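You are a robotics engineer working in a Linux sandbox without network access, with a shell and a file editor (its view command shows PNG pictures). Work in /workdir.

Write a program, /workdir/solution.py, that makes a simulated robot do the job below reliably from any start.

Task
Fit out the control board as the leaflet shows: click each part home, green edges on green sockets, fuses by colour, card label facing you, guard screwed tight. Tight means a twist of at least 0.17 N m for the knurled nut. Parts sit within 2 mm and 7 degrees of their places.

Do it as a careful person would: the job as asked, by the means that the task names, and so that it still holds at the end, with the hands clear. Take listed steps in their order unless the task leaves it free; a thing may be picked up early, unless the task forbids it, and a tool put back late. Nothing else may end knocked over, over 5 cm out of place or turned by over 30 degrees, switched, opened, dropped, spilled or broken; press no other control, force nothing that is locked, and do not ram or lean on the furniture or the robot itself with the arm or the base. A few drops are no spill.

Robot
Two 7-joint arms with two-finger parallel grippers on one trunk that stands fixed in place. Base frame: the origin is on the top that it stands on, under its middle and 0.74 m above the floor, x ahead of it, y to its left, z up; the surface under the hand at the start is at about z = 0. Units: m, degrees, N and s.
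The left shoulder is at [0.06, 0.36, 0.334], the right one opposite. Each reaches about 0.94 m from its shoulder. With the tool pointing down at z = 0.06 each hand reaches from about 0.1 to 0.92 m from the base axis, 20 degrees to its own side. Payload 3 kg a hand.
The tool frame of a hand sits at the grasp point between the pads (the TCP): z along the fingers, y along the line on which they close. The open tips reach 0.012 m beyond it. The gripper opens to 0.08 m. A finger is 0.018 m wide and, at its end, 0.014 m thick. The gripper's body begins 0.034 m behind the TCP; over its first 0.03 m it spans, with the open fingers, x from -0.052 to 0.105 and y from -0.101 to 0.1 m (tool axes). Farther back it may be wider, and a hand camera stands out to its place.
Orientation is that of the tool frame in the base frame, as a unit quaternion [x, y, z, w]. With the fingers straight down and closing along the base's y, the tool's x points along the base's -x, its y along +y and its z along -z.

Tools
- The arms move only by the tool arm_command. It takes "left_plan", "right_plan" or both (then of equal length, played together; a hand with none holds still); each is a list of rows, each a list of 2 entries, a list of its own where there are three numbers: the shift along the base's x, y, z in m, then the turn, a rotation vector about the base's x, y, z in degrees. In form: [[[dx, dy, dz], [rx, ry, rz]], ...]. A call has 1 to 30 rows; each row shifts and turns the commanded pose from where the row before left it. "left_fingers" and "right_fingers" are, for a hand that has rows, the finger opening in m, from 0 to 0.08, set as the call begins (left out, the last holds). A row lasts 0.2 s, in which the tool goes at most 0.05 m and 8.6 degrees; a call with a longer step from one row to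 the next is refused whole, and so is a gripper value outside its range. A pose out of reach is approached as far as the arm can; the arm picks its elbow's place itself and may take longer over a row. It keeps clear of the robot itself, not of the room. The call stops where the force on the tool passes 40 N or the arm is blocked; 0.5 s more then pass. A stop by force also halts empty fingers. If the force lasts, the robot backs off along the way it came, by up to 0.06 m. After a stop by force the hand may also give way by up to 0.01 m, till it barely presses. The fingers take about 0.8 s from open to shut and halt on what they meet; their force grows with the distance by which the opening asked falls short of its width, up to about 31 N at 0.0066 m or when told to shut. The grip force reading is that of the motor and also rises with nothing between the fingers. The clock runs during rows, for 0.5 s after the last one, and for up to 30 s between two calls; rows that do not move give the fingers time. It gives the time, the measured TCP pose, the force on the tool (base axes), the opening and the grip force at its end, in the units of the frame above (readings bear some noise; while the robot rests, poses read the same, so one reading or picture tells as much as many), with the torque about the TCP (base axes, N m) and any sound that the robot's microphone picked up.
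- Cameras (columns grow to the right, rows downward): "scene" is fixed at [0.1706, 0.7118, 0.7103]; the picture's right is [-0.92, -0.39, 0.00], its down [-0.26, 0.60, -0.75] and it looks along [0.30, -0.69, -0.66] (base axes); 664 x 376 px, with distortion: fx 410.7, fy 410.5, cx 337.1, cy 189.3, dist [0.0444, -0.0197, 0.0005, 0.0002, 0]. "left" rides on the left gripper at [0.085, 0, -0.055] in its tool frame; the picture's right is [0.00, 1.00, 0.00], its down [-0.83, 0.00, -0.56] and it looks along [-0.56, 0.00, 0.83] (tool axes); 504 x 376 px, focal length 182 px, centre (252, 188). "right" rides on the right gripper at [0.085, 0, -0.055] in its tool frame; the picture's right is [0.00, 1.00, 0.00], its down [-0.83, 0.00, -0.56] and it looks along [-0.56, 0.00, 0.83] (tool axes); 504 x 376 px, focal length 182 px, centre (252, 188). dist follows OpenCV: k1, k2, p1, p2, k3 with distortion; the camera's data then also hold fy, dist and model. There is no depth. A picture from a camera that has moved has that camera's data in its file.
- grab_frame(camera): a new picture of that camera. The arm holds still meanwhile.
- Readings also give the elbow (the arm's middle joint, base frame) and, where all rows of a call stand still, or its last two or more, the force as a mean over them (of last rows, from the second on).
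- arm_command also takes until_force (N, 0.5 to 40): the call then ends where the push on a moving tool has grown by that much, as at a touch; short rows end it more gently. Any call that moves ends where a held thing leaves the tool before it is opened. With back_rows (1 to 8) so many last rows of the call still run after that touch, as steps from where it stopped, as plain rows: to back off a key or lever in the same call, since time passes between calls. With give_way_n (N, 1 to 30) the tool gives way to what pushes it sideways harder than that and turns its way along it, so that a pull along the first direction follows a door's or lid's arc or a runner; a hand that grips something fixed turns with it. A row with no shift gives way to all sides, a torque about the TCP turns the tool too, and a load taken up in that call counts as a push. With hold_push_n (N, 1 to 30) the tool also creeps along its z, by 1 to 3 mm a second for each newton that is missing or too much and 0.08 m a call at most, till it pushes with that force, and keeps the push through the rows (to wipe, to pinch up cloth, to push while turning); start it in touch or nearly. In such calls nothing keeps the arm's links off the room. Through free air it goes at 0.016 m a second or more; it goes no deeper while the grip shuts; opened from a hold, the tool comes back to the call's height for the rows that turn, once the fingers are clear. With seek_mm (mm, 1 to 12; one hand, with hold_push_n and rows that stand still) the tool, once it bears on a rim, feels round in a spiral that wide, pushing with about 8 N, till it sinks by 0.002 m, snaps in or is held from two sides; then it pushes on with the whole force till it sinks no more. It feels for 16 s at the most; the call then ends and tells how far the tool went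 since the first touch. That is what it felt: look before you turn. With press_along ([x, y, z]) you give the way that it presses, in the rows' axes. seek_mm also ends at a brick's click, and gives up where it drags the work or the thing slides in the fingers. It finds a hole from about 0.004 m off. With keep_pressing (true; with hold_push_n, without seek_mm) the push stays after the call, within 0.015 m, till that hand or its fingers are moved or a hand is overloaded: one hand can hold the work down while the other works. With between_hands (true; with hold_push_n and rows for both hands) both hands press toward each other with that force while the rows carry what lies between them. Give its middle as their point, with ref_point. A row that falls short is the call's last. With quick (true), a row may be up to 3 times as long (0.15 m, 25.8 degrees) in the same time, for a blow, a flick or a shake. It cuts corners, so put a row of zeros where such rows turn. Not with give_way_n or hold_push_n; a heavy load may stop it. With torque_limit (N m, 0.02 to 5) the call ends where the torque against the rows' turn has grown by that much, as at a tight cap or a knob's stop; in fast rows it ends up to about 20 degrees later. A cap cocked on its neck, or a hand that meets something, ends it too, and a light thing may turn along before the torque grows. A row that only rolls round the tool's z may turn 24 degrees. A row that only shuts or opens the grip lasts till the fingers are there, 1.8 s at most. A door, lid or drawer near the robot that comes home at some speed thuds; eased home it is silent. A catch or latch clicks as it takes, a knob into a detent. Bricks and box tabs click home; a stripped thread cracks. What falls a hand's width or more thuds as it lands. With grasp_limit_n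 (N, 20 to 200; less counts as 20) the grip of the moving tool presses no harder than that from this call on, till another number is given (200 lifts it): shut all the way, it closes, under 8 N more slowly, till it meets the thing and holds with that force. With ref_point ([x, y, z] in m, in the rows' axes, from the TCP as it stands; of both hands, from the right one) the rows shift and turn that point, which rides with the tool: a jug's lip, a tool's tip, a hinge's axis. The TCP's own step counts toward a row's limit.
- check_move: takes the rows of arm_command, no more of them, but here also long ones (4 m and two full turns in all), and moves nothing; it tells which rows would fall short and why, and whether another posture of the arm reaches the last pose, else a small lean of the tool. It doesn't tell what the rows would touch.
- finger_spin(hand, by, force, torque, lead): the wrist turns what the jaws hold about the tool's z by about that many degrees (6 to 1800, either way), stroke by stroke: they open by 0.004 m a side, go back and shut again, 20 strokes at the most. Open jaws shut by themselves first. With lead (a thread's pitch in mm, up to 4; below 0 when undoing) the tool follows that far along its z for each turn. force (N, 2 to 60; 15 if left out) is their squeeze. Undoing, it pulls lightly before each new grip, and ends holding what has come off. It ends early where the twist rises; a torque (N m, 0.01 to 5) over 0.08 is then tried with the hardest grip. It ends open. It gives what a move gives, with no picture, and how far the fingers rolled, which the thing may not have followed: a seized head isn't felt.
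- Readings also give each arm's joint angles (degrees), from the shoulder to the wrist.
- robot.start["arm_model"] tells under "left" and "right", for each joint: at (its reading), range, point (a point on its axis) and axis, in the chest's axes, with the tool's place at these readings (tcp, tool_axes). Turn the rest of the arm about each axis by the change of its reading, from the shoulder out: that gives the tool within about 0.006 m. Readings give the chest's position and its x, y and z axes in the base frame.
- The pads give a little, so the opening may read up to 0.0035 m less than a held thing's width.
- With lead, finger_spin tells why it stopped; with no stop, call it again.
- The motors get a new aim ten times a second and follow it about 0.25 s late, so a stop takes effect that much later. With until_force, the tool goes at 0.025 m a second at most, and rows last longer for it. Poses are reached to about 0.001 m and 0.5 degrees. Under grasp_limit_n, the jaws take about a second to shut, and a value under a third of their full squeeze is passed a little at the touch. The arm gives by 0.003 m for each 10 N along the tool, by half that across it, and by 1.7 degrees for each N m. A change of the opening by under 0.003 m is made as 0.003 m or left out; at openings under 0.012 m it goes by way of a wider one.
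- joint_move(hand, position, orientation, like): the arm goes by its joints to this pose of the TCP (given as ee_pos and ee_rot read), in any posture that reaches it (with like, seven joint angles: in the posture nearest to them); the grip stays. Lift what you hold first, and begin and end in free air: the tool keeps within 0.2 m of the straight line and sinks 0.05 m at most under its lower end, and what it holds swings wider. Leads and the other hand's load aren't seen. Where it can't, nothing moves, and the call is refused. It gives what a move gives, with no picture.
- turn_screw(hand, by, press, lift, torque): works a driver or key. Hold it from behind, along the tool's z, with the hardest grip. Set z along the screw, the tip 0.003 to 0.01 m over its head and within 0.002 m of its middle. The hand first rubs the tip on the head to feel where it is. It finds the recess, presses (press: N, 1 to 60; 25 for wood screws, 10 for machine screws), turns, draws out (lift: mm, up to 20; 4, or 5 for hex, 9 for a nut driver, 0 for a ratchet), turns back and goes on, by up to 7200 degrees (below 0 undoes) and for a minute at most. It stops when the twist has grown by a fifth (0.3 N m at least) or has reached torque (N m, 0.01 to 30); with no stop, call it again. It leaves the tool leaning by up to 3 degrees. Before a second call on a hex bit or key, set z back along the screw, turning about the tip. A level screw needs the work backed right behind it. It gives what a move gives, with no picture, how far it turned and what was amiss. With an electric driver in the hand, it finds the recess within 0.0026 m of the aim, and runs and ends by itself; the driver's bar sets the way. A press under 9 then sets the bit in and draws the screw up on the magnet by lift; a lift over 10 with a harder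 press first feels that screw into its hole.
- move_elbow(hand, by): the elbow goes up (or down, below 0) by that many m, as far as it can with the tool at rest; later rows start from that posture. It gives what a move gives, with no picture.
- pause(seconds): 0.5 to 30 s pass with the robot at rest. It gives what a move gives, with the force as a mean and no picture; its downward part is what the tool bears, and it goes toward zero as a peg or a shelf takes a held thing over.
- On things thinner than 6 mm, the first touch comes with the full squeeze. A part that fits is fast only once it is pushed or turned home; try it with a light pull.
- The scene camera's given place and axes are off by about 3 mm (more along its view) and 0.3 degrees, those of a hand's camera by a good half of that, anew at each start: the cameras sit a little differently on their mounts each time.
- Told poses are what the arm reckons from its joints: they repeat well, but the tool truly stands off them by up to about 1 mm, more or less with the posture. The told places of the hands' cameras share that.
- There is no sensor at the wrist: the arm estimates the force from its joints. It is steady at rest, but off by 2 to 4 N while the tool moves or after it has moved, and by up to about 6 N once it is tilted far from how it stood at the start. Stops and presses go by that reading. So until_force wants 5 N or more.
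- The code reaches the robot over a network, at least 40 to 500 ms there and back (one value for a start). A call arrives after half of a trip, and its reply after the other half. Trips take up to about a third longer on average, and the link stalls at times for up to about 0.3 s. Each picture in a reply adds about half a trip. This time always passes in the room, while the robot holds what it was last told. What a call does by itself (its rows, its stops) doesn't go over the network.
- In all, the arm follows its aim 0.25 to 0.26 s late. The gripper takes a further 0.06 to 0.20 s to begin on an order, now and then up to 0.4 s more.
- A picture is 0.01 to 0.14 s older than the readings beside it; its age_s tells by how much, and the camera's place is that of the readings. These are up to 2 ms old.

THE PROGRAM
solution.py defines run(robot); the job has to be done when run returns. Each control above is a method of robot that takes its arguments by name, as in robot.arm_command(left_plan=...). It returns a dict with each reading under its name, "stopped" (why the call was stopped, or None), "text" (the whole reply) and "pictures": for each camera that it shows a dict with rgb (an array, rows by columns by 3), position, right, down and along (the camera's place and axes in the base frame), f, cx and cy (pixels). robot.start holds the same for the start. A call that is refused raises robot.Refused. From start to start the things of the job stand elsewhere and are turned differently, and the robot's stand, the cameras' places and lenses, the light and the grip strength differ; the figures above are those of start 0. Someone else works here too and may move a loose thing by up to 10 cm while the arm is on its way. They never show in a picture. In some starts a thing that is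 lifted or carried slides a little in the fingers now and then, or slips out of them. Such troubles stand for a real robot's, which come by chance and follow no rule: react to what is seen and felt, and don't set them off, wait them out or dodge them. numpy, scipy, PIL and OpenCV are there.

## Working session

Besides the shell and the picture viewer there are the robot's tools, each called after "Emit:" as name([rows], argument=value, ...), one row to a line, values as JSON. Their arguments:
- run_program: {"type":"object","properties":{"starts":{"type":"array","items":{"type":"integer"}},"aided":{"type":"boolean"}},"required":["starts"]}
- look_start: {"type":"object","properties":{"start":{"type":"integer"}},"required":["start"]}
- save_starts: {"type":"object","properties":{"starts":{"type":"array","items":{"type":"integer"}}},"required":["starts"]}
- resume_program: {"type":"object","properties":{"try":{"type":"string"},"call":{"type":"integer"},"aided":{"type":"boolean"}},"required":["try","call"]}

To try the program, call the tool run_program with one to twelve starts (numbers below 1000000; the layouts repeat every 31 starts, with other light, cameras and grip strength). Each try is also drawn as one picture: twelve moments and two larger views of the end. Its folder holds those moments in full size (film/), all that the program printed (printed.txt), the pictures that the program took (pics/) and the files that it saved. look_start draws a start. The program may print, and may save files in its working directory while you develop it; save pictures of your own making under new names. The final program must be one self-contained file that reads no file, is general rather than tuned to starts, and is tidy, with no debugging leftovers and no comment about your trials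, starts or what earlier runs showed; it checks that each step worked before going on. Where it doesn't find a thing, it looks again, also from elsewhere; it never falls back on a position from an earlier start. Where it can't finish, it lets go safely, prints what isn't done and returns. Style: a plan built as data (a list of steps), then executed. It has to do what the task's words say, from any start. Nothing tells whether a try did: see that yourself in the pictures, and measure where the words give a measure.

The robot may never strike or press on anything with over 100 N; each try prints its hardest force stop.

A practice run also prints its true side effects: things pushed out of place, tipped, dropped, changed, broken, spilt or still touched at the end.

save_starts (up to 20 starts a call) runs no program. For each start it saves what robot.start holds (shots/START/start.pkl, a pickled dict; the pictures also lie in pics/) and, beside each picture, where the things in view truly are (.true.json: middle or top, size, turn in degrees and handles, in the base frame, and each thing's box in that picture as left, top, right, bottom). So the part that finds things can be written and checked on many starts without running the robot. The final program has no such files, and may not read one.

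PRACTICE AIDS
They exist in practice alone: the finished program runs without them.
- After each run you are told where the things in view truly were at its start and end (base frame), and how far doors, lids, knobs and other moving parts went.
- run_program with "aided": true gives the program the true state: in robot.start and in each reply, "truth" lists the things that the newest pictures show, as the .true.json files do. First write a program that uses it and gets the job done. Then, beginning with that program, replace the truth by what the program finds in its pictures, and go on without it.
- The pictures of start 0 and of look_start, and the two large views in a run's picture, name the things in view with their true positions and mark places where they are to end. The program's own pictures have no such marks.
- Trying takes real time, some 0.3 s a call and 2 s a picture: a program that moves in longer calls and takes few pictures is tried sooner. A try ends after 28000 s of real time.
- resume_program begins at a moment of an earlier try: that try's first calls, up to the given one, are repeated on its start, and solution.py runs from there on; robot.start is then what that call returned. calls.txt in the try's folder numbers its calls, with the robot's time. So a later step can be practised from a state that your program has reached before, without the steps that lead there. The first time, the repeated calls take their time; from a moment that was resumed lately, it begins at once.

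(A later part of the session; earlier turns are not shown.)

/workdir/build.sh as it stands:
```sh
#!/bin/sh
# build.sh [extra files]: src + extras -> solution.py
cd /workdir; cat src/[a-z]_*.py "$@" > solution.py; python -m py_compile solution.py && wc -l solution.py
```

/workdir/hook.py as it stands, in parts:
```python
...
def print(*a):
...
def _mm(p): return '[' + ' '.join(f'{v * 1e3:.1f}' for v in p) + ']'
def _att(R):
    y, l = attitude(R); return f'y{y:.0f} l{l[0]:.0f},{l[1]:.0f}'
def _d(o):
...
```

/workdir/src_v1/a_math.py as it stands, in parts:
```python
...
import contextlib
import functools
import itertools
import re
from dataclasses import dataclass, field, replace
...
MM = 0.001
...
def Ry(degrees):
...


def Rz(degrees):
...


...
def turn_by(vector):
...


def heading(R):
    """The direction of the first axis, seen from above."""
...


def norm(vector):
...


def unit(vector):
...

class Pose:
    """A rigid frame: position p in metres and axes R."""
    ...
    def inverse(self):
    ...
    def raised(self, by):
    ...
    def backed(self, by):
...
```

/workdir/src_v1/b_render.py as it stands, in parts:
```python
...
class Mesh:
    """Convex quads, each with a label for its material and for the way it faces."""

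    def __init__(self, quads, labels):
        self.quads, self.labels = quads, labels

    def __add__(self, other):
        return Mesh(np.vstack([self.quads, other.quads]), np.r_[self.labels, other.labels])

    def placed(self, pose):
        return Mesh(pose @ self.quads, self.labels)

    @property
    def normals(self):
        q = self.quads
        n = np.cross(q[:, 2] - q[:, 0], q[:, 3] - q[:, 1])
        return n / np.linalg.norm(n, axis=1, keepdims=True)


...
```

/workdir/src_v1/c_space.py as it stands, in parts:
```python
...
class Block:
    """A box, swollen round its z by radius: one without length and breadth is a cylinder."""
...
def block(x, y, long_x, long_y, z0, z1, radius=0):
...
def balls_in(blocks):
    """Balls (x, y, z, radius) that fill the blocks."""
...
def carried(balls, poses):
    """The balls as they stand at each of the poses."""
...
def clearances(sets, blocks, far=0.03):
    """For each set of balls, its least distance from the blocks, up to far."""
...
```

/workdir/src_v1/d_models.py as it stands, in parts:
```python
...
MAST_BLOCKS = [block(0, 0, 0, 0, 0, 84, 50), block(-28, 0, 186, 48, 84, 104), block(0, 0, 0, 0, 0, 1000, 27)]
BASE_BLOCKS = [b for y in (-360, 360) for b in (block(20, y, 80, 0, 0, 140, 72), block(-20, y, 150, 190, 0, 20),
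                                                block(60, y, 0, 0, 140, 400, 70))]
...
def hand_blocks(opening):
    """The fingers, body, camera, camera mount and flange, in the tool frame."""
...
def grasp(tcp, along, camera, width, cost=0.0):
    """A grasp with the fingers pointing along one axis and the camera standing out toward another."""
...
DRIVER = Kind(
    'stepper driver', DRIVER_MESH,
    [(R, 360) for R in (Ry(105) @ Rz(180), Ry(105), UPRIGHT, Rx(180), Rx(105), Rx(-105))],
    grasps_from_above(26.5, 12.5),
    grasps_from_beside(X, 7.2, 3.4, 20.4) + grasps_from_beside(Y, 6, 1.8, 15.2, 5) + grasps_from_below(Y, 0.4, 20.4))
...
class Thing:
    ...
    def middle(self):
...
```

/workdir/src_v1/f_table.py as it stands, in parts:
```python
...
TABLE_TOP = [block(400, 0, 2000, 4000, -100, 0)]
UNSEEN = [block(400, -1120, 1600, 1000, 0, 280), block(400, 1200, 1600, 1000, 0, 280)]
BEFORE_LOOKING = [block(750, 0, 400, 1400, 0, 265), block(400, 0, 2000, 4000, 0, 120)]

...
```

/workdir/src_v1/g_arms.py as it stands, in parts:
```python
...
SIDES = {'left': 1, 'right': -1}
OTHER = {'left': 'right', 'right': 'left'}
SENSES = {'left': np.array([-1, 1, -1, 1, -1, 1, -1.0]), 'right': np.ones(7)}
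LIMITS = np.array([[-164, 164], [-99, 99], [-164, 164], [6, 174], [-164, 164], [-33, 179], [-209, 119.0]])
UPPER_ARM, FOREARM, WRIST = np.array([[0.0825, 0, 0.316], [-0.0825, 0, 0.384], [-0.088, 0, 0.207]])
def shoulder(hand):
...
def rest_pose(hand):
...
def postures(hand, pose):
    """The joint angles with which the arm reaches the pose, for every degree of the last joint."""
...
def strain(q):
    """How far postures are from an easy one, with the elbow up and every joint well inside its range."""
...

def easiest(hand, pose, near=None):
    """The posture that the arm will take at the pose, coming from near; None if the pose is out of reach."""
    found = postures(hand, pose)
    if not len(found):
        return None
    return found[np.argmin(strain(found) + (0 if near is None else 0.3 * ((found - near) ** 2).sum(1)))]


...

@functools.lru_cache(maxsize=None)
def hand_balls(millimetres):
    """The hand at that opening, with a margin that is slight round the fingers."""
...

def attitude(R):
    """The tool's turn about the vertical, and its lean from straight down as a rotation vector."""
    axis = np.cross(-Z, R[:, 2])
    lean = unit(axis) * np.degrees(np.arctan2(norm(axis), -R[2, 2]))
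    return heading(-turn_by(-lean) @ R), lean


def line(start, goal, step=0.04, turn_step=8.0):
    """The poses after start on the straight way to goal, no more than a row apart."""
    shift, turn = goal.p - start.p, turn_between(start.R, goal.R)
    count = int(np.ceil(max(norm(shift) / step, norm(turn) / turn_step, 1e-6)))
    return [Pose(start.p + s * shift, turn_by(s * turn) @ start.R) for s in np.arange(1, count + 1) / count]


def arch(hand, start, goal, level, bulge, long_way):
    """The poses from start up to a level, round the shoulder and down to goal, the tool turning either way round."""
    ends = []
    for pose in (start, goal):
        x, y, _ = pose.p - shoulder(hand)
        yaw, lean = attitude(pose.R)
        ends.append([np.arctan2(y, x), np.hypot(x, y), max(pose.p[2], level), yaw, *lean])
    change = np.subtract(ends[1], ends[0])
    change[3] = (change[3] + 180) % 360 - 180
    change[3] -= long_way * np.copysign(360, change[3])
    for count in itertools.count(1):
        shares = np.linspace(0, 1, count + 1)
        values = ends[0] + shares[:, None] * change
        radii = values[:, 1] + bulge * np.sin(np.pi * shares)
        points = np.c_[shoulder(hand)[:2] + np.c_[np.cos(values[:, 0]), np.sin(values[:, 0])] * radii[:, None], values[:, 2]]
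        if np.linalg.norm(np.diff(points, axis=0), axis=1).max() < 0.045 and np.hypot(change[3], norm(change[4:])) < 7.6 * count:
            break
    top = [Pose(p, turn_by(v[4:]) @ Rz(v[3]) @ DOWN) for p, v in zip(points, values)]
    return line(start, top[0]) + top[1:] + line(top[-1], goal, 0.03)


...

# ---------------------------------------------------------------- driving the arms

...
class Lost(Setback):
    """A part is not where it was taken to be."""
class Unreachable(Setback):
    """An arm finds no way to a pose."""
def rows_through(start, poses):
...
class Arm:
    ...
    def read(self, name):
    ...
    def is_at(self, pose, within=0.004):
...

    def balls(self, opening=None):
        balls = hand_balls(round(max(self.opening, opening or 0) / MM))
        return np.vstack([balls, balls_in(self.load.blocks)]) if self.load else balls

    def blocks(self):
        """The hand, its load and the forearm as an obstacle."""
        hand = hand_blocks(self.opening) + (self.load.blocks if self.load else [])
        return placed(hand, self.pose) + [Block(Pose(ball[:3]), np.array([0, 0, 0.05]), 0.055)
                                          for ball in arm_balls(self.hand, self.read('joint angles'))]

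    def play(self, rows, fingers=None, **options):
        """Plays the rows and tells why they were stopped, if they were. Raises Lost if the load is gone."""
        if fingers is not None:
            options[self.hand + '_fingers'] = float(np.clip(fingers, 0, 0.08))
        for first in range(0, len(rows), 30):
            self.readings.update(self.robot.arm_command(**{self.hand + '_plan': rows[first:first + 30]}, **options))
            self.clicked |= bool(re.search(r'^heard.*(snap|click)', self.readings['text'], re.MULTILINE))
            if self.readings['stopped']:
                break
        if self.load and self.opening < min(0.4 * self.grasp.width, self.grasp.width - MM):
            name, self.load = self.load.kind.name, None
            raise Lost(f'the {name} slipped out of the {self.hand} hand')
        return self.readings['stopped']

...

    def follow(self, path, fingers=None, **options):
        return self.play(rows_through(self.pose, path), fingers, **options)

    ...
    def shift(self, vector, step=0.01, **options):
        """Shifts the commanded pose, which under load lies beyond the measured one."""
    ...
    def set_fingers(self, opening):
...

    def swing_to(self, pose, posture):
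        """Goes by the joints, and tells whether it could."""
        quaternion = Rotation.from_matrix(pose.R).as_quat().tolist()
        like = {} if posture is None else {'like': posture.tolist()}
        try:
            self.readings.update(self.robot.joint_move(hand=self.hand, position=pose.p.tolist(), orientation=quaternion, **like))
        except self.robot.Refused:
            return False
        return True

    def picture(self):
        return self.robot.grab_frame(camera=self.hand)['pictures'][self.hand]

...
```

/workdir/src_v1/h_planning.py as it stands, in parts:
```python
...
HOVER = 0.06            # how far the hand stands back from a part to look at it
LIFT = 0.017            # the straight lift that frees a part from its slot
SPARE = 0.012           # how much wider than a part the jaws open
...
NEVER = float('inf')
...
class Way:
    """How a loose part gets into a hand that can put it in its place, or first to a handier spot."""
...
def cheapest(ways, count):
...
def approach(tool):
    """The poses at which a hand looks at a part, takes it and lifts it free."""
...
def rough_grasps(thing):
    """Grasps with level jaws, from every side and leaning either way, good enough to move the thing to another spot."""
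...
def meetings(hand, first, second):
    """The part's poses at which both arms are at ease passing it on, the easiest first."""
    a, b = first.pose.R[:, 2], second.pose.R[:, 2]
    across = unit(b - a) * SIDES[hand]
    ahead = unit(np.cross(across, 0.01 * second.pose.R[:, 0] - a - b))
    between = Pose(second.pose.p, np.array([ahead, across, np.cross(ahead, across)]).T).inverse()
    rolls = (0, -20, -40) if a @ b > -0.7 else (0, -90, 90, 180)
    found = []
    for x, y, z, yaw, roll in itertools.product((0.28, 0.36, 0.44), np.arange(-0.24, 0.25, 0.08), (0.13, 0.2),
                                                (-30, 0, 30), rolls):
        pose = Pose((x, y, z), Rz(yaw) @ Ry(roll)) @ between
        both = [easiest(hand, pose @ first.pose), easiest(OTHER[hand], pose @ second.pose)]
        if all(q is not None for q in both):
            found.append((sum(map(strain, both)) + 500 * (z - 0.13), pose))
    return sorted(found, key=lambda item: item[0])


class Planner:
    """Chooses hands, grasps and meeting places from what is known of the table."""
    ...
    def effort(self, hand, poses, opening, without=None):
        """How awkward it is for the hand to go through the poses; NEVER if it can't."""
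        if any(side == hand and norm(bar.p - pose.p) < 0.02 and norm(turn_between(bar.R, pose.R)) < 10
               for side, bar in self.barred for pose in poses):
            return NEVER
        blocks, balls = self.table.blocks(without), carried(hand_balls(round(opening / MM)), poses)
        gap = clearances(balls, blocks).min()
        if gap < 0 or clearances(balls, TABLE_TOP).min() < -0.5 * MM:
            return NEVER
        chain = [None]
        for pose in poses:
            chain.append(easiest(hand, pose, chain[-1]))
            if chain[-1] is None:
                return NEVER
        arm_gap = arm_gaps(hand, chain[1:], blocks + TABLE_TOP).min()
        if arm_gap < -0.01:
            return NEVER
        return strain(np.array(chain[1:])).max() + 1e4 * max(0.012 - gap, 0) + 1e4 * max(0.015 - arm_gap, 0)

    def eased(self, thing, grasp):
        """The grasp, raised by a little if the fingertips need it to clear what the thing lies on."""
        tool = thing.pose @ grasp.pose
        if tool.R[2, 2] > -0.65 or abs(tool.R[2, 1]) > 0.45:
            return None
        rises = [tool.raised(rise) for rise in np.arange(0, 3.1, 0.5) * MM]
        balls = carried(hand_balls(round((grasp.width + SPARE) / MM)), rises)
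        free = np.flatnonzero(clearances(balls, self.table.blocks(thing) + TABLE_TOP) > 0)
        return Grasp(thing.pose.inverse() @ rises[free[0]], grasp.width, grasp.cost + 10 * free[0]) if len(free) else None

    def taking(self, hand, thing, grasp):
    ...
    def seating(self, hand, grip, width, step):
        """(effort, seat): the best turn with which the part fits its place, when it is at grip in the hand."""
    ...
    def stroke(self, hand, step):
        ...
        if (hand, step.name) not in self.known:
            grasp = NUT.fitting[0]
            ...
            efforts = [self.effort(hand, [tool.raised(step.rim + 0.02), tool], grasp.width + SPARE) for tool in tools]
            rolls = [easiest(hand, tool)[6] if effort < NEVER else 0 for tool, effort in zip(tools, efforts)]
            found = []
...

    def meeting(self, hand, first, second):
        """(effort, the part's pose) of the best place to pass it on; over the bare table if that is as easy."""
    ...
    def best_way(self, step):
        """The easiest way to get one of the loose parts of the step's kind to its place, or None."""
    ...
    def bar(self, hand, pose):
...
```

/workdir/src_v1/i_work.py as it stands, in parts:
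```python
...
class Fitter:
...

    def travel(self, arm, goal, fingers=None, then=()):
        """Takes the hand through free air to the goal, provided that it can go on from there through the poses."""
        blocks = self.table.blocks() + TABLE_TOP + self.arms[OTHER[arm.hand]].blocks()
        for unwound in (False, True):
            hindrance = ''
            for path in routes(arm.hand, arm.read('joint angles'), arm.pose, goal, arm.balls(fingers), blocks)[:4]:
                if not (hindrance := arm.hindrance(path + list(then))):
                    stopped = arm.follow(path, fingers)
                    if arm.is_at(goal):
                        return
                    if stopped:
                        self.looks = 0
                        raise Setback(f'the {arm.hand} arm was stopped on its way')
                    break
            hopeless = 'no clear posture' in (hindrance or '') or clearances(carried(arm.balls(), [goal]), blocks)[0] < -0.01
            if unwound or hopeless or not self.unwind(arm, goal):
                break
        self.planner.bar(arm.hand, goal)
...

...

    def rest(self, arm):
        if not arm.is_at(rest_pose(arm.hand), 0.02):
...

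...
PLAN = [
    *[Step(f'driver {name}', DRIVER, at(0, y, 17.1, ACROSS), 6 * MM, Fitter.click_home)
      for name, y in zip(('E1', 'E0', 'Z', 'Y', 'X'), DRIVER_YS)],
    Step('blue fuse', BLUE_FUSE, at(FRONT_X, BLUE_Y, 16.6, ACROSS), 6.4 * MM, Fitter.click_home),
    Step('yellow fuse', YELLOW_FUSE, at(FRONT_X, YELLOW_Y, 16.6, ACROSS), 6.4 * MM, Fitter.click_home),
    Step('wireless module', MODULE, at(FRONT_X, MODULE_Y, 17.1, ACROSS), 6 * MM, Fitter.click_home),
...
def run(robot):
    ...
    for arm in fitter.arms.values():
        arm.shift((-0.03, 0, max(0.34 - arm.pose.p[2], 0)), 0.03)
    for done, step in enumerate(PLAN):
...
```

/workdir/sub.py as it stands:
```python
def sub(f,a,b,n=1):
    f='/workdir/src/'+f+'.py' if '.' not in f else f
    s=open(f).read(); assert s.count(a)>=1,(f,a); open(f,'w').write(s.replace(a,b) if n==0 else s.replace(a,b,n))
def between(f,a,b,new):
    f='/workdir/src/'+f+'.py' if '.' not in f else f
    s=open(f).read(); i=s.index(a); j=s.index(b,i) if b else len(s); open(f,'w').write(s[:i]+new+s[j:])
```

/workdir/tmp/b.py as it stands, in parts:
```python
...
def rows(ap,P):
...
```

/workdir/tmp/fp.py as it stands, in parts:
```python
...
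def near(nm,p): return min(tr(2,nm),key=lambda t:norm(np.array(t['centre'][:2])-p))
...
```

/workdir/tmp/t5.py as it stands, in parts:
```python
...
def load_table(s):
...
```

View /workdir/tmp/m.png

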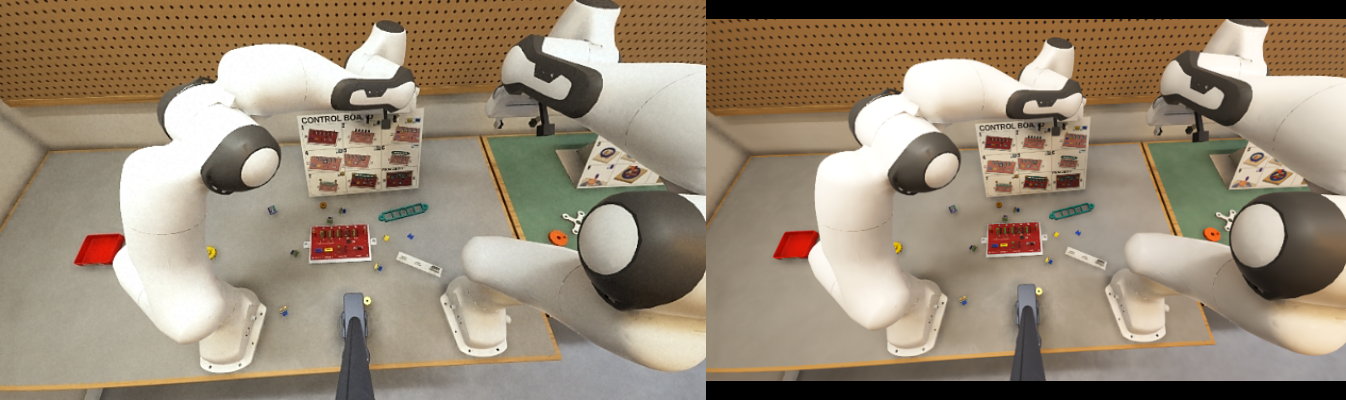

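```bash
cd /workdir && cat > tmp/e1.py <<'E'
import sys; sys.path.insert(0,'/workdir')
from sub import *
sub('a_math','import functools\n','import functools\nimport heapq\n')
between('g_arms','def easiest(','@functools.lru_cache','''def easiest(found, near=None):
    """The easiest of the postures, or the one that the arm slips into from near."""
    return found[np.argmin(strain(found) + (0 if near is None else 0.3 * ((found - near) ** 2).sum(1)))]


def easy_chain(hand, poses):
    """The postures in which the arm goes through a few poses that lie close together; None if it can't."""
    options = []
    for pose in poses:
        options.append(postures(hand, pose))
        if not len(options[-1]):
            return None
    hardest = max(map(easiest, options), key=strain)
    chain = np.array([easiest(found, hardest) for found in options])
    return chain if np.ptp(chain[:, 3:], axis=0).max() < 45 else None


def links(hand, q):
    """The elbow, the wrist, the flange and the tool's pose in a posture."""
    q = q * SENSES[hand]
    R3 = Rz(q[0]) @ Ry(q[1]) @ Rz(q[2])
    R6 = R3 @ Ry(q[3]) @ Rz(q[4]) @ Ry(q[5])
    elbow = shoulder(hand) + R3 @ UPPER_ARM
    wrist = elbow + R3 @ Ry(q[3]) @ FOREARM
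    return elbow, wrist, wrist + R6[:, 0] * WRIST[0], Pose(wrist + R6 @ WRIST, R6 @ Rz(q[6]))


def tool_at(hand, q):
    return links(hand, q)[3]


def arm_balls(hand, q):
    """Balls round the wrist and the forearm."""
    elbow, wrist, flange, _ = links(hand, q)
    return np.c_[np.vstack([flange, np.linspace(wrist, elbow, 6)]), np.full(7, 0.068)]


def arm_gaps(hand, chain, blocks):
    """How far the wrist and the forearm stay from the blocks, and from the other arm's shoulder, in each posture."""
    other = block(*shoulder(OTHER[hand])[:2] / MM, 0, 0, 290, 660, 168)
    return clearances(np.array([arm_balls(hand, q) for q in chain]), blocks + [other])


''')
between('g_arms','def attitude(','def line(','')
between('g_arms','def arch(','# ---------------------------------------------------------------- driving','''def joint_line(first, last, step):
    """The postures after first on the joints' straight way to last, no more than a step apart."""
    count = int(abs(last - first).max() // step) + 1
    return first + np.arange(1, count + 1)[:, None] / count * (last - first)


def stations(hand, first, last, count=70):
    """Postures to go by: both ends lifted to several heights, and others scattered between those."""
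    lifted = []
    for q in (first, last):
        tool = tool_at(hand, q)
        x, y, _ = tool.p - shoulder(hand)
        lifted.append([np.degrees(np.arctan2(y, x)) * SENSES[hand][0], -20, 0, 140, 0, 60, q[6]])
        for pose in [tool.raised(rise) for rise in (0.04, 0.09, 0.16, 0.26)] + [tool.backed(0.07), tool.backed(0.14)]:
            if len(found := postures(hand, pose)):
                lifted.append(easiest(found, q))
    chance = np.random.default_rng(0)
    a, b = chance.choice(lifted, (2, count))
    scattered = a + chance.random(a.shape) * (b - a) + chance.normal(0, 10, a.shape)
    return np.vstack([lifted, scattered.clip(LIMITS[:, 0] + 8, LIMITS[:, 1] - 8)])


def route(hand, first, last, balls, blocks):
    """The postures by which the hand, its load and the forearm get clear from first to last; None if there are none."""
    ends = [tool_at(hand, q) for q in (first, last)]
    room = clearances(carried(balls, ends), blocks)
    arm_room = min(*arm_gaps(hand, [first, last], blocks), 0.015) - 0.005

    def clear(chain):
        poses = [tool_at(hand, q) for q in chain]
        off = np.array([[norm(pose.p - end.p) + 0.04 * norm(pose.R - end.R) for end in ends] for pose in poses])
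        needed = np.minimum((room + 0.15 * off).min(1) - 0.003, 0.022)
        return (clearances(carried(balls, poses), blocks) > needed) & (arm_gaps(hand, chain, blocks) > arm_room)

    between = stations(hand, first, last)
    nodes = np.vstack([first, last, between[clear(between)]])
    points = np.array([tool_at(hand, q).p for q in nodes])
    lengths = abs(nodes[:, None] - nodes).max(2) + 300 * np.linalg.norm(points[:, None] - points, axis=2) + 30
    lengths[:, 2:] += 0.1 * strain(nodes[2:])
    queue, reached = [(0, 0, [0])], set()
    while queue:
        _, cost, way = heapq.heappop(queue)
        here = way[-1]
        if here in reached or (here and not all(clear(joint_line(*nodes[way[-2:]], step)).all() for step in (15, 2.5))):
            continue
        if here == 1:
            return nodes[way[1:]]
        reached.add(here)
        for node, length in enumerate(lengths[here]):
            heapq.heappush(queue, (cost + length + lengths[node, 1] * (node != 1), cost + length, way + [node]))
    return None


''')
sub('g_arms','''    @property
    def held(self):''','''    @property
    def joints(self):
        return self.read('joint angles')

    @property
    def held(self):''')
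sub('g_arms',"arm_balls(self.hand, self.read('joint angles'))","arm_balls(self.hand, self.joints)")
sub('g_arms','''    def balls(self, opening=None):
        balls = hand_balls(round(max(self.opening, opening or 0) / MM))''','''    def balls(self):
        balls = hand_balls(round(self.opening / MM))''')
between('g_arms','    def play(self','    def follow(','''    def note(self, reply):
        """Takes in a move's reply and tells why it was stopped, if it was. Raises Lost if the load is gone."""
        self.readings.update(reply)
        self.clicked |= bool(re.search(r'^heard.*(snap|click)', reply['text'], re.MULTILINE))
        if self.load and self.opening < min(0.4 * self.grasp.width, self.grasp.width - MM):
            name, self.load = self.load.kind.name, None
            raise Lost(f'the {name} slipped out of the {self.hand} hand')
        return reply['stopped']

    def play(self, rows, fingers=None, **options):
        if fingers is not None:
            options[self.hand + '_fingers'] = float(np.clip(fingers, 0, 0.08))
        for first in range(0, len(rows), 30):
            if stopped := self.note(self.robot.arm_command(**{self.hand + '_plan': rows[first:first + 30]}, **options)):
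                return stopped
        return None

    def swing(self, posture):
        """Goes to the posture in stretches short enough to keep to the joints' straight way."""
        for q in joint_line(self.joints, posture, 75):
            tool = tool_at(self.hand, q)
            try:
                stopped = self.note(self.robot.joint_move(
                    hand=self.hand, position=tool.p.tolist(), like=q.tolist(),
                    orientation=Rotation.from_matrix(tool.R).as_quat().tolist()))
            except self.robot.Refused:
                poses = [self.pose] + [tool_at(self.hand, step) for step in joint_line(self.joints, q, 10)]
                stopped = self.follow([pose for a, b in zip(poses, poses[1:]) for pose in line(a, b)])
            if stopped or not self.is_at(tool, 0.01):
                return stopped or 'it fell short'
        return None

    def can_follow(self, poses):
        try:
            reply = self.robot.check_move(**{self.hand + '_plan': rows_through(self.pose, list(poses))})
        except self.robot.Refused:
            return False
        return not reply.get(f'{self.hand} hand would fall short')

''')
between('g_arms','    def swing_to(','    def picture(','')

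# planner
sub('h_planning','''        both = [easiest(hand, pose @ first.pose), easiest(OTHER[hand], pose @ second.pose)]
        if all(q is not None for q in both):
            found.append((sum(map(strain, both)) + 500 * (z - 0.13), pose))''','''        both = [postures(hand, pose @ first.pose), postures(OTHER[hand], pose @ second.pose)]
        if all(map(len, both)):
            found.append((sum(strain(options).min() for options in both) + 500 * (z - 0.13), pose))''')
between('h_planning','        chain = [None]\n','    def eased(','''        chain = easy_chain(hand, poses)
        arm_gap = -1 if chain is None else arm_gaps(hand, chain, blocks + TABLE_TOP).min()
        if arm_gap < -0.01:
            return NEVER
        return strain(chain).max() + 1e4 * max(0.012 - gap, 0) + 1e4 * max(0.015 - arm_gap, 0)

''')
sub('h_planning',"easiest(hand, tool)[6] if","easiest(postures(hand, tool))[6] if")

# work
between('i_work','    def travel(','    def rest(','''    def travel(self, arm, goal, fingers=None, then=()):
        """Takes the hand through free air to the goal, in a posture in which it can go on through the poses."""
        blocks = self.table.blocks() + TABLE_TOP + self.arms[OTHER[arm.hand]].blocks()
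        chain = easy_chain(arm.hand, [goal, *then])
        if fingers and abs(arm.opening - fingers) > 2 * MM:
            arm.set_fingers(fingers)
        way = None if chain is None else route(arm.hand, arm.joints, chain[0], arm.balls(), blocks)
        for posture in () if way is None else way:
            before = arm.joints
            if arm.swing(posture):
                arm.swing(before)
                break
        if not arm.is_at(goal) or (then and not arm.can_follow(then)):
            self.planner.bar(arm.hand, goal)
            raise Unreachable(f'the {arm.hand} hand does not get to {np.round(goal.p, 2)}')

''')
sub('i_work',"arm.shift((-0.03, 0, max(0.34 - arm.pose.p[2], 0)), 0.03)","arm.shift((min(0.5 - arm.pose.p[0], 0), 0, max(0.36 - arm.pose.p[2], 0)), 0.03)")
sub('f_table',"BEFORE_LOOKING = [block(750, 0, 400, 1400, 0, 265), block(400, 0, 2000, 4000, 0, 120)]",
 "BEFORE_LOOKING = [block(750, 0, 400, 1400, 0, 265), block(1180, 0, 1000, 4000, 0, 1000), block(400, 0, 2000, 4000, 0, 120)]")
sub('hook.py','''def _att(R):
''','''def attitude(R):
    axis = np.cross(-Z, R[:, 2])
    lean = unit(axis) * np.degrees(np.arctan2(norm(axis), -R[2, 2]))
    return heading(-turn_by(-lean) @ R), lean
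def _att(R):
''')
E
python tmp/e1.py && ./build.sh hook.py && grep -n "easiest(\|attitude(\|hindrance\|swing_to" src/*.py | cut -c1-150
cat > tmp/t6.py <<'E'
exec(open('/workdir/tmp/t5.py').read().split("if __name__")[0])
np.set_printoptions(precision=0)
def go(tb,st,hand,goal,then=(),opening=30,load=None,tag=''):
    other=st[OTHER[hand]]
    ob=placed(hand_blocks(0.03),tool_at(OTHER[hand],other))+[Block(Pose(b[:3]),np.array([0,0,0.05]),0.055) for b in arm_balls(OTHER[hand],other)]
    ch=easy_chain(hand,[goal,*then])
    if ch is None: return ' NOCHAIN'+tag
    balls=hand_balls(opening)
    if load: balls=np.vstack([balls,balls_in(load.blocks)])
    t=time.time(); w=route(hand,st[hand],ch[0],balls,tb.blocks()+TABLE_TOP+ob); t=time.time()-t
    if w is None: st[hand]=ch[0]; return f' NOROUTE{tag}({t:.1f})'
    d=abs(np.diff(np.vstack([st[hand],w]),axis=0)).max(1).sum(); st[hand]=ch[0]; T.append((t,len(w),d))
    return f' {tag}{len(w)}/{d:.0f}' if len(w)>3 or t>3 else ''
for s in map(int,sys.argv[1:]):
    tb=load_table(s); pl=Planner(tb); T=[]; o=f'{s}:'
    st={h:easy_chain(h,[rest_pose(h)])[0] for h in SIDES}
    for step in PLAN:
        for it in range(3):
            w=pl.best_way(step)
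            if not w: o+=f' [{step.name} NONE]'; break
            h=w.hand; o+=f" {step.kind.name.split()[-1][:2]}{h[0].upper()}{'>' if w.meeting else '~' if w.aside else ''}{w.cost:.0f}"
            o+=go(tb,st,OTHER[h],rest_pose(OTHER[h]),tag='r')
            hover,*on=approach(w.thing.pose@w.grasp.pose)
            o+=go(tb,st,h,hover,on,round((w.grasp.width+SPARE)/MM),tag='t')
            tb.loose.remove(w.thing); st[h]=easy_chain(h,[hover,*on])[-1]
            load=Thing(step.kind,w.grasp.pose.inverse()); g=w.grasp
            if w.aside:
                tool=w.aside@g.pose; o+=go(tb,st,h,tool.backed(HOVER).raised(LIFT),[tool.raised(LIFT),tool],round(g.width/MM),load,'p'); tb.loose.append(Thing(step.kind,w.aside)); continue
            if w.meeting:
                o+=go(tb,st,h,w.meeting@g.pose,[(w.meeting@g.pose).backed(HOVER)],round(g.width/MM),load,'o')
                g=w.second; tool=w.meeting@g.pose; o+=go(tb,st,OTHER[h],tool.backed(0.045),[tool],round((g.width+SPARE)/MM),None,'m')
                st[OTHER[h]]=easy_chain(OTHER[h],[tool.backed(0.045),tool])[-1]; st[h]=easy_chain(h,[w.meeting@w.grasp.pose,(w.meeting@w.grasp.pose).backed(HOVER)])[-1]
                o+=go(tb,st,h,rest_pose(h),tag='R'); h=OTHER[h]; load=Thing(step.kind,g.pose.inverse())
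            e,seat=pl.seating(h,load.pose,g.width,step); home=tb.board.pose@seat@load.pose.inverse()
            o+=go(tb,st,h,home.raised(step.rim+0.02),[home],round(g.width/MM),load,'s')
            st[h]=easy_chain(h,[home.raised(0.05)])[0]
            break
        tb.seated.append(Thing(step.kind,tb.board.pose@step.seat))
    T=np.array(T); print(o,'| t max %.1f mean %.2f, legs %.1f, deg %.0f'%(T[:,0].max(),*T.mean(0)),flush=True)
E
export OMP_NUM_THREADS=1; (timeout 500 python tmp/t6.py 0 2 4 5 9 > tmp/o1.txt 2>&1 &) ; timeout 500 python tmp/t6.py 11 14 16 23 30 > tmp/o2.txt 2>&1; sleep 15; cat tmp/o1.txt tmp/o2.txt
```

```text
1921 solution.py
src/g_arms.py:51:def easiest(found, near=None):
src/g_arms.py:64:    chain = np.array([easiest(found, hardest) for found in options])
src/g_arms.py:122:                lifted.append(easiest(found, q))
src/h_planning.py:137:            rolls = [easiest(postures(hand, tool))[6] if effort < NEVER else 0 for tool, effort in zip(tools, efforts)]
0: drR>81 drL>82 drR>112 drL>155 drL>370 fuL>135 fuL~500 fuL>121 moR~252 moR73 caL72 guR13 nuL116 nuR184 | t max 0.3 mean 0.08, legs 1.6, deg 108
2: drR>73 drR>134 drR>253 drR>489 drR~505 drL>61 fuL>122 fuL>229 moR77 caL243 guR29 nuL143 nuL~381 nuR115 | t max 0.1 mean 0.07, legs 1.9, deg 118
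4: drL>120 drR~368 drL>82 drR~395 drL>73 drR~593 drL>79 drR~634 drL>77 fuL~867 fuL>272 fuL>224 moR~342 moR101 caL252 guR75 nuR203 nuR330 | t max 0.6 mean 0.11, legs 1.7, deg 104
5: drR>102 drR>146 drR~285 drL>68 drR~306 drL>70 drL~570 drR>87 fuR>452 fuL~503 fuR>136 moR~453 moR77 caR803 guR269 nuL122 nuL128 | t max 0.2 mean 0.08, legs 1.7, deg 109
9: drL>61 drR>198 drL>556 drL>650 drR~379 drL>62 fuL>140 fuR>183 moR68 caL204 guL27 nuL158 nuL~485 nuR136 | t max 0.6 mean 0.09, legs 1.7, deg 96
11: drR>105 drR>286 drR~300 drL>78 drL~485 drR>96 drR~613 drL>70 fuR~506 fuL>120 fuL>112 moR~380 moR74 caR760 guL30 nuL175 nuR195 | t max 0.2 mean 0.09, legs 1.8, deg 104
14: drR>135 drR>214 drL>673 drL~380 drL>70 drL~852 NOROUTEt(1.7) drL>72 fuL>183 fuL~305 fuL>117 moL~302 moR78 caL88 guR89 nuR125 nuR224 | t max 0.6 mean 0.12, legs 1.7, deg 112
16: drR>173 drL>358 drR>387 drL~513 drL>68 drL~697 NOROUTEt(2.0) NOROUTEp(0.1) drL>78 fuL>135 fuL>236 moR77 caR809 guL31 nuR232 nuL~562 nuR120 | t max 0.2 mean 0.08, legs 1.8, deg 102
23: drR>80 drL>123 drR~426 drL>64 drR~459 drL>67 drR~514 drL>69 fuL>182 fuL>181 moR~350 moR69 caL209 guR22 nuR128 nuR147 | t max 0.2 mean 0.07, legs 1.7, deg 106
30: drR>84 drR>354 drL>483 drL~375 drL>63 [driver X NONE] [blue fuse NONE] fuR>284 moL~703 moR82 caL220 guL29 nuL126 nuR600 | t max 0.6 mean 0.09, legs 1.7, deg 107
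```

```bash
cd /workdir && cat > tmp/a2.py <<'E'
exec(open('/workdir/tmp/t5.py').read().split("if __name__")[0])
np.set_printoptions(precision=3)
for s in (14,16,30):
    tb=load_table(s); print(s,[(t.kind.name[:3],t.middle.round(3)[:2].tolist()) for t in tb.loose if t.middle[0]<0.2])
    if s==30: print([t.kind.name[:3] for t in tb.loose]); continue
    th=min((t for t in tb.loose if t.kind is DRIVER),key=lambda t:norm(t.middle-(0.05,0.36,0))); tb.loose=[t for t in tb.loose if t.kind is not DRIVER or t is th]
    pl=Planner(tb); w=pl.best_way(PLAN[0]); ps=approach(th.pose@w.grasp.pose); ch=easy_chain(w.hand,ps)
    print(w.hand,w.cost,ps[2].p,ps[2].R[:,2],ps[2].R[:,0]); print(ch.round(0),strain(ch).round())
    print(clearances(carried(hand_balls(round((w.grasp.width+SPARE)/MM)),ps),tb.blocks(th)),arm_gaps(w.hand,ch,tb.blocks()+TABLE_TOP))
E
OMP_NUM_THREADS=1 python tmp/a2.py
```

```text
14 [('ste', [0.141, 0.439]), ('ste', [0.152, 0.173]), ('knu', [0.118, 0.031])]
left 849.2988227688468 [0.14  0.444 0.015] [ 0.162 -0.725 -0.669] [ 0.146 -0.653  0.743]
[[ 23.  75. -72. 163.  74. 109. -37.]
 [ 26.  75. -67. 165.  80. 109. -36.]
 [ 25.  67. -62. 166.  84. 101. -34.]
 [ 31.  73. -66. 168.  84. 109. -34.]
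 [ 25.  75. -76. 164.  71. 111. -37.]] [ 98. 110. 127. 162. 105.]
[0.03  0.017 0.002 0.002 0.03 ] [-0.006  0.016  0.03   0.03  -0.006]
16 [('mem', [0.156, -0.267]), ('ste', [0.05, 0.212]), ('ste', [0.172, -0.085]), ('knu', [0.067, -0.041])]
left 672.4352522066403 [0.047 0.208 0.015] [ 0.58   0.465 -0.669] [0.522 0.418 0.743]
[[ 52.  23.  58. 161. -42.  65.  13.]
 [ 53.  26.  52. 162. -49.  63.  17.]
 [ 57.  29.  44. 163. -56.  60.  20.]
 [ 52.  25.  50. 165. -52.  61.  17.]
 [ 47.  18.  65. 162. -37.  65.   9.]] [50. 49. 48. 65. 55.]
[0.005 0.011 0.005 0.01  0.016] [0.021 0.022 0.029 0.03  0.027]
30 [('mem', [0.152, -0.151]), ('wir', [0.108, 0.237])]
['gua', 'mem', 'ste', 'ste', 'ste', 'ste', 'yel', 'wir', 'knu', 'knu']
```

```bash
cd /workdir && cat > tmp/e2.py <<'E'
import sys; sys.path.insert(0,'/workdir')
from sub import *
sub('g_arms','''        for pose in [tool.raised(rise) for rise in (0.04, 0.09, 0.16, 0.26)] + [tool.backed(0.07), tool.backed(0.14)]:
''','''        shifts = [Z * rise for rise in (0.04, 0.09, 0.16, 0.26)] + [(X + Z / 2) * ahead for ahead in (0.05, 0.12, 0.2)]
        for pose in [tool.backed(0.07), *map(tool.shifted, shifts)]:
''')
sub('g_arms','both ends lifted to several heights','both ends lifted and drawn clear in several ways')
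sub('g_arms','def route(hand, first, last, balls, blocks):','def route(hand, first, last, balls, blocks, margin=0.022):')
sub('g_arms','- 0.003, 0.022)','- 0.003, margin)')
sub('g_arms','''way + [node]))
    return None''','''way + [node]))
    return route(hand, first, last, balls, blocks, margin / 2) if margin > 0.01 else None''')
sub('g_arms',"0.015) - 0.005","margin / 2) - 0.005")
E
python tmp/e2.py; export OMP_NUM_THREADS=1; (timeout 500 python tmp/t6.py 14 10 15 18 > tmp/o1.txt 2>&1 &) ; timeout 500 python tmp/t6.py 16 22 7 12 > tmp/o2.txt 2>&1; sleep 10; cat tmp/o1.txt tmp/o2.txt
```

```text
14: drR>135 drR>214 drL>673 drL~380 drL>70 drL~852 drL>72 fuL>183 fuL~305 fuL>117 moL~302 moR78 caL88 guR89 nuR125 nuR224 | t max 1.9 mean 0.16, legs 1.8, deg 115
10: drR>80 drL>84 drR>222 drR>293 drR~736 drL>64 fuL>136 fuL~316 fuL>113 moL633 caL75 guL28 nuR126 nuR~437 nuR118 | t max 0.2 mean 0.08, legs 1.7, deg 97
15: drL>94 drR>107 drL>371 drR~500 drL>66 drL~353 drL>72 fuR>675 fuL>151 moR170 caL251 guL19 nuL123 nuR~432 nuL124 | t max 0.4 mean 0.07, legs 1.7, deg 100
18: drR>59 drR>69 drR~238 drL>64 drR~461 drL>61 drR~502 drR>136 fuL~354 fuL>123 fuL>123 moR182 caL258 guL22 nuL161 nuL~390 nuL138 | t max 0.4 mean 0.08, legs 1.6, deg 103
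16: drR>173 drL>358 drR>387 drL~513 drL>68 drL~697 NOROUTEt(7.3) drL>78 fuL>135 fuL>236 moR77 caR809 guL31 nuR232 nuL~562 nuR120 | t max 2.9 mean 0.13, legs 1.8, deg 106
22: drL>70 drL>104 drL>413 drR~436 drL>73 drL~651 drL>68 fuL>149 fuL~334 fuL>125 moL~400 moR71 caR108 guR18 nuR119 nuR245 | t max 0.4 mean 0.08, legs 1.6, deg 94
7: drR>101 drR>175 drR>267 R4/148 drR~421 drL>71 drL~445 drL>76 fuL~552 fuL>332 fuL>172 moL289 s4/354 caL194 guR90 nuR127 nuR~445 nuR135 | t max 4.7 mean 0.20, legs 1.9, deg 132
12: drL>79 drR>93 drL>697 drR~378 drL>66 drR~677 drL>69 fuL~366 fuL>119 fuL>231 moR72 caL74 guL29 nuR135 nuR239 | t max 0.2 mean 0.10, legs 1.7, deg 102
```

```bash
cd /workdir && cat > tmp/a2.py <<'E'
exec(open('/workdir/tmp/t5.py').read().split("if __name__")[0])
np.set_printoptions(precision=3)
tb=load_table(16)
th=min((t for t in tb.loose if t.kind is DRIVER),key=lambda t:norm(t.middle-(0.05,0.36,0))); tb.loose=[t for t in tb.loose if t.kind is not DRIVER or t is th]
pl=Planner(tb); w=pl.best_way(PLAN[0]); ps=approach(th.pose@w.grasp.pose); ch=easy_chain(w.hand,ps)
balls=hand_balls(round((w.grasp.width+SPARE)/MM)); B=tb.blocks()+TABLE_TOP
S=stations('left',ch[0],ch[0],0)[:9]
print(ps[0].p)
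for q in S:
    L=joint_line(ch[0],q,2.5); P=[tool_at('left',x) for x in L]
    c=clearances(carried(balls,P),B); a=arm_gaps('left',L,B)
    print(q.round(0),P[-1].p,(c*1e3).round().astype(int)[:14],(a.min()*1e3).round())
P=[ps[0].raised(r) for r in (0,0.03,0.06,0.1,0.15)]
for i,b in enumerate(MAST_BLOCKS+BASE_BLOCKS): print(i,clearances(carried(balls,P),[b]))
E
OMP_NUM_THREADS=1 python tmp/a2.py
```

```text
[0.012 0.18  0.055]
[105. -20.   0. 140.   0.  60.  13.] [-0.051 -0.057  0.332] [  4   4  -1  -5  -9 -13 -17 -17 -17 -17 -17 -17 -17 -17] -55.0
[ 49.  17.  69. 155. -29.  72.   6.] [-0.028  0.148  0.102] [ 4  4  0 -1  0  2] 20.0
[ 57.   2.  62. 164. -20.  62.  -5.] [0.012 0.18  0.095] [ 8 11 14 16 17 17 17 17 17] 24.0
[ 75. -15.  49. 165.  -6.  70. -19.] [0.012 0.18  0.145] [ 8 12 16 17 18 18 18 17 17 17 17 17 17 16] 23.0
[ 87. -29.  37. 163.  -4.  84. -26.] [0.012 0.18  0.215] [ 8 12 15 15 15 14 14 14 14 14 14 13 13 12] 21.0
[ 91. -40.  30. 156.  -6. 102. -33.] [0.012 0.18  0.315] [ 7 11  9  7  7  7  7  7  8  5  3  2  1  1] 2.0
[ 46.   5.  61. 167. -33.  59.  -3.] [0.062 0.18  0.08 ] [ 8 11 15 19 22 24 26 28] 7.0
[ 56. -13.  42. 173. -30.  56. -21.] [0.132 0.18  0.115] [ 7 11 16 20 21 22 24 26 26 28 30 30 30 30] -13.0
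[ 56. -21.  23. 174. -42.  58. -32.] [0.212 0.18  0.155] [ 7 11 14 13 13 18 20 24 30 30 30 30 30 30] -26.0
0 [0.005 0.027 0.03  0.03  0.03 ]
1 [0.02 0.03 0.03 0.03 0.03]
2 [0.017 0.017 0.017 0.017 0.017]
3 [0.03 0.03 0.03 0.03 0.03]
4 [0.03 0.03 0.03 0.03 0.03]
5 [0.03 0.03 0.03 0.03 0.03]
6 [0.03 0.03 0.03 0.03 0.03]
7 [0.03 0.03 0.03 0.03 0.03]
8 [0.03 0.03 0.03 0.03 0.03]
```

```bash
cd /workdir && cat > tmp/e3.py <<'E'
import sys; sys.path.insert(0,'/workdir')
from sub import *
between('g_arms','def route(','# ---------------------------------------------------------------- driving','''def explored(start, targets, clear):
    """The postures that the arm gets to by going toward each target, as far as it can, from the nearest so far."""
    tree = [start]
    for target in targets:
        chain = joint_line(min(tree, key=lambda q: norm(q - target)), target, 2.5)[:20]
        free = np.argmin(np.r_[clear(chain), False])
        if free > 2:
            tree.append(chain[free - 2])
    return tree[1:]


def shortest(hand, nodes, clear):
    """The postures on the shortest clear way from the first node to the second; none if there is no way."""
    points = np.array([tool_at(hand, q).p for q in nodes])
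    lengths = abs(nodes[:, None] - nodes).max(2) + 300 * np.linalg.norm(points[:, None] - points, axis=2) + 30
    lengths[:, 2:] += 0.1 * strain(nodes[2:])
    queue, reached = [(0, 0, [0])], set()
    while queue:
        _, cost, way = heapq.heappop(queue)
        here = way[-1]
        if here in reached or (here and not all(clear(joint_line(*nodes[way[-2:]], step)).all() for step in (15, 2.5))):
            continue
        if here == 1:
            return list(nodes[way[1:]])
        reached.add(here)
        for node, length in enumerate(lengths[here]):
            heapq.heappush(queue, (cost + length + lengths[node, 1] * (node != 1), cost + length, way + [node]))
    return []


def route(hand, first, last, balls, blocks):
    """The postures by which the hand, its load and the forearm get clear from first to last."""
    ends = [tool_at(hand, q) for q in (first, last)]
    room, arm_room = clearances(carried(balls, ends), blocks), arm_gaps(hand, [first, last], blocks).min()

    def clear(chain):
        poses = [tool_at(hand, q) for q in chain]
        off = np.array([[norm(pose.p - end.p) + 0.04 * norm(pose.R - end.R) for end in ends] for pose in poses])
        needed = np.minimum((room + 0.15 * off).min(1) - 0.003, margin)
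        return (clearances(carried(balls, poses), blocks) > needed) & (
            arm_gaps(hand, chain, blocks) > min(arm_room, margin / 2) - 0.005)

    for margin, count, roots in ((0.022, 70, ()), (0.011, 70, ()), (0.007, 120, (first, last))):
        between = stations(hand, first, last, count)
        found = [q for root in roots for q in explored(root, between, clear)]
        if way := shortest(hand, np.vstack([first, last, between[clear(between)], *found]), clear):
            return way
    return []


''')
sub('g_arms','def stations(hand, first, last, count=70):','def stations(hand, first, last, count):')
sub('i_work','''        way = None if chain is None else route(arm.hand, arm.joints, chain[0], arm.balls(), blocks)
        for posture in () if way is None else way:
''','''        for posture in [] if chain is None else route(arm.hand, arm.joints, chain[0], arm.balls(), blocks):
''')
sub('tmp/t6.py','if w is None: st','if not w: st')
E
python tmp/e3.py; export OMP_NUM_THREADS=1; (timeout 500 python tmp/t6.py 14 1 3 6 > tmp/o1.txt 2>&1 &) ; timeout 500 python tmp/t6.py 16 8 13 > tmp/o2.txt 2>&1; sleep 5; cat tmp/o1.txt tmp/o2.txt
```

```text
14: drR>135 drR>214 drL>673 drL~380 drL>70 drL~852 drL>72 fuL>183 fuL~305 fuL>117 moL~302 moR78 caL88 guR89 nuR125 nuR224 | t max 1.8 mean 0.15, legs 1.8, deg 115
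1: drL>153 drL>360 drL>469 drR~431 drL>76 drR~450 drL>65 fuL>160 fuL>108 moR~450 moR86 caL282 guL34 nuR135 nuR248 | t max 0.3 mean 0.11, legs 1.7, deg 115
3: drR>95 drR>291 drL>440 drR~368 drL>74 drR~401 drL>67 fuR>501 fuL>165 moR212 caL319 guL22 nuL148 nuR189 | t max 0.2 mean 0.08, legs 1.7, deg 96
6: drL>83 drL>94 drL>102 drR~291 drL>71 drL~421 drL>69 fuL~507 fuL>167 fuR~480 fuL>121 moR121 caR98 guL103 nuL128 nuR230 | t max 0.3 mean 0.10, legs 1.7, deg 102
16: drR>173 drL>358 drR>387 drL~513 drL>68 drL~697 NOROUTEt(32.5) NOROUTEp(21.6) drL>78 fuL>135 fuL>236 moR77 caR809 guL31 nuR232 nuL~562 nuR120 | t max 0.2 mean 0.08, legs 1.7, deg 105
8: drL>60 drL>60 drR>91 drL>551 drL~479 drL>82 fuR>330 fuR~338 r4/198 fuL>113 moR76 caL196 guL27 nuR115 nuL630 | t max 1.0 mean 0.10, legs 1.8, deg 106
13: drL>60 drL>61 drL>63 drR~365 drL>69 drR~497 drL>72 fuR>666 fuL>312 moR71 caR121 guR30 nuL128 nuL306 | t max 0.3 mean 0.10, legs 1.7, deg 98
```

```bash
cd /workdir && cat > tmp/a2.py <<'E'
exec(open('/workdir/tmp/t5.py').read().split("if __name__")[0])
np.set_printoptions(precision=2)
tb=load_table(16)
th=min((t for t in tb.loose if t.kind is DRIVER),key=lambda t:norm(t.middle-(0.05,0.36,0))); tb.loose=[t for t in tb.loose if t.kind is not DRIVER or t is th]
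pl=Planner(tb); print(th.middle,th.pose.R)
E=list(filter(None,(pl.eased(th,g) for g in rough_grasps(th))))
for h in SIDES:
  for w in cheapest([Way(pl.taking(h,th,g),th,h,g) for g in E],10):
    ps=approach(th.pose@w.grasp.pose); ch=easy_chain(h,ps); t=time.time()
    r=route(h,easy_chain(h,[rest_pose(h)])[0],ch[0],hand_balls(round((w.grasp.width+SPARE)/MM)),tb.blocks()+TABLE_TOP)
    print(h,round(w.cost),round(w.grasp.cost),round(w.grasp.width*1e3),'along',ps[2].R[:,2],'cam',ps[2].R[:,0],'wrist',links(h,ch[0])[1],ch[0].round().astype(int),len(r),round(time.time()-t,1))
E
OMP_NUM_THREADS=1 python tmp/a2.py
```

```text
[0.05 0.21 0.01] [[-0.24 -0.4  -0.88]
 [-0.1   0.92 -0.39]
 [ 0.97  0.   -0.26]]
left 392 253 23 along [ 0.58  0.46 -0.67] cam [0.52 0.42 0.74] wrist [-0.05  0.1   0.26] [ 52  23  58 161 -42  65  13] 0 31.8
left 552 393 23 along [ 0.58  0.46 -0.67] cam [0.52 0.42 0.74] wrist [-0.06  0.11  0.26] [ 66  17  47 160 -35  61   8] 0 29.9
left 631 515 26 along [-0.3   0.68 -0.67] cam [-0.27  0.61  0.74] wrist [0.11 0.08 0.26] [ 76  12   3 160  11  56   3] 2 0.2
left 666 328 27 along [ 0.3   0.4  -0.87] cam [0.51 0.7  0.5 ] wrist [0.05 0.12 0.28] [ -3  62  82 169 -74  85  33] 5 2.4
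left 790 461 26 along [-0.2   0.46 -0.87] cam [-0.35  0.79  0.5 ] wrist [0.17 0.15 0.27] [-35  82  75 168 -76  92  65] 2 0.4
left 804 655 26 along [-0.3   0.68 -0.67] cam [-0.27  0.61  0.74] wrist [0.12 0.08 0.26] [ 66  13  11 159   8  56   5] 2 0.2
left 907 283 27 along [ 0.15  0.21 -0.97] cam [-0.57 -0.78 -0.26] wrist [-0.07  0.12  0.25] [ 63  20  53 162 137 -28  32] 3 0.5
left 990 298 27 along [ 0.2   0.28 -0.94] cam [-0.56 -0.76 -0.34] wrist [-0.08  0.1   0.24] [ 77  22  38 156 145 -31  23] 0 11.5
left 1075 371 26 along [ 0. -0. -1.] cam [ 0.4  -0.92 -0.  ] wrist [0.12 0.16 0.28] [  -3   -6   77  174 -140  -10  -32] 2 0.1
left 1267 416 26 along [-0.1   0.24 -0.97] cam [ 0.39 -0.88 -0.26] wrist [0.02 0.09 0.27] [ 27  28  68 161 138 -28  70] 2 0.3
right 661 431 26 along [-0.14  0.31 -0.94] cam [ 0.38 -0.86 -0.34] wrist [0.15 0.08 0.24] [ 29  45  50 129 -78  18  27] 2 0.4
```

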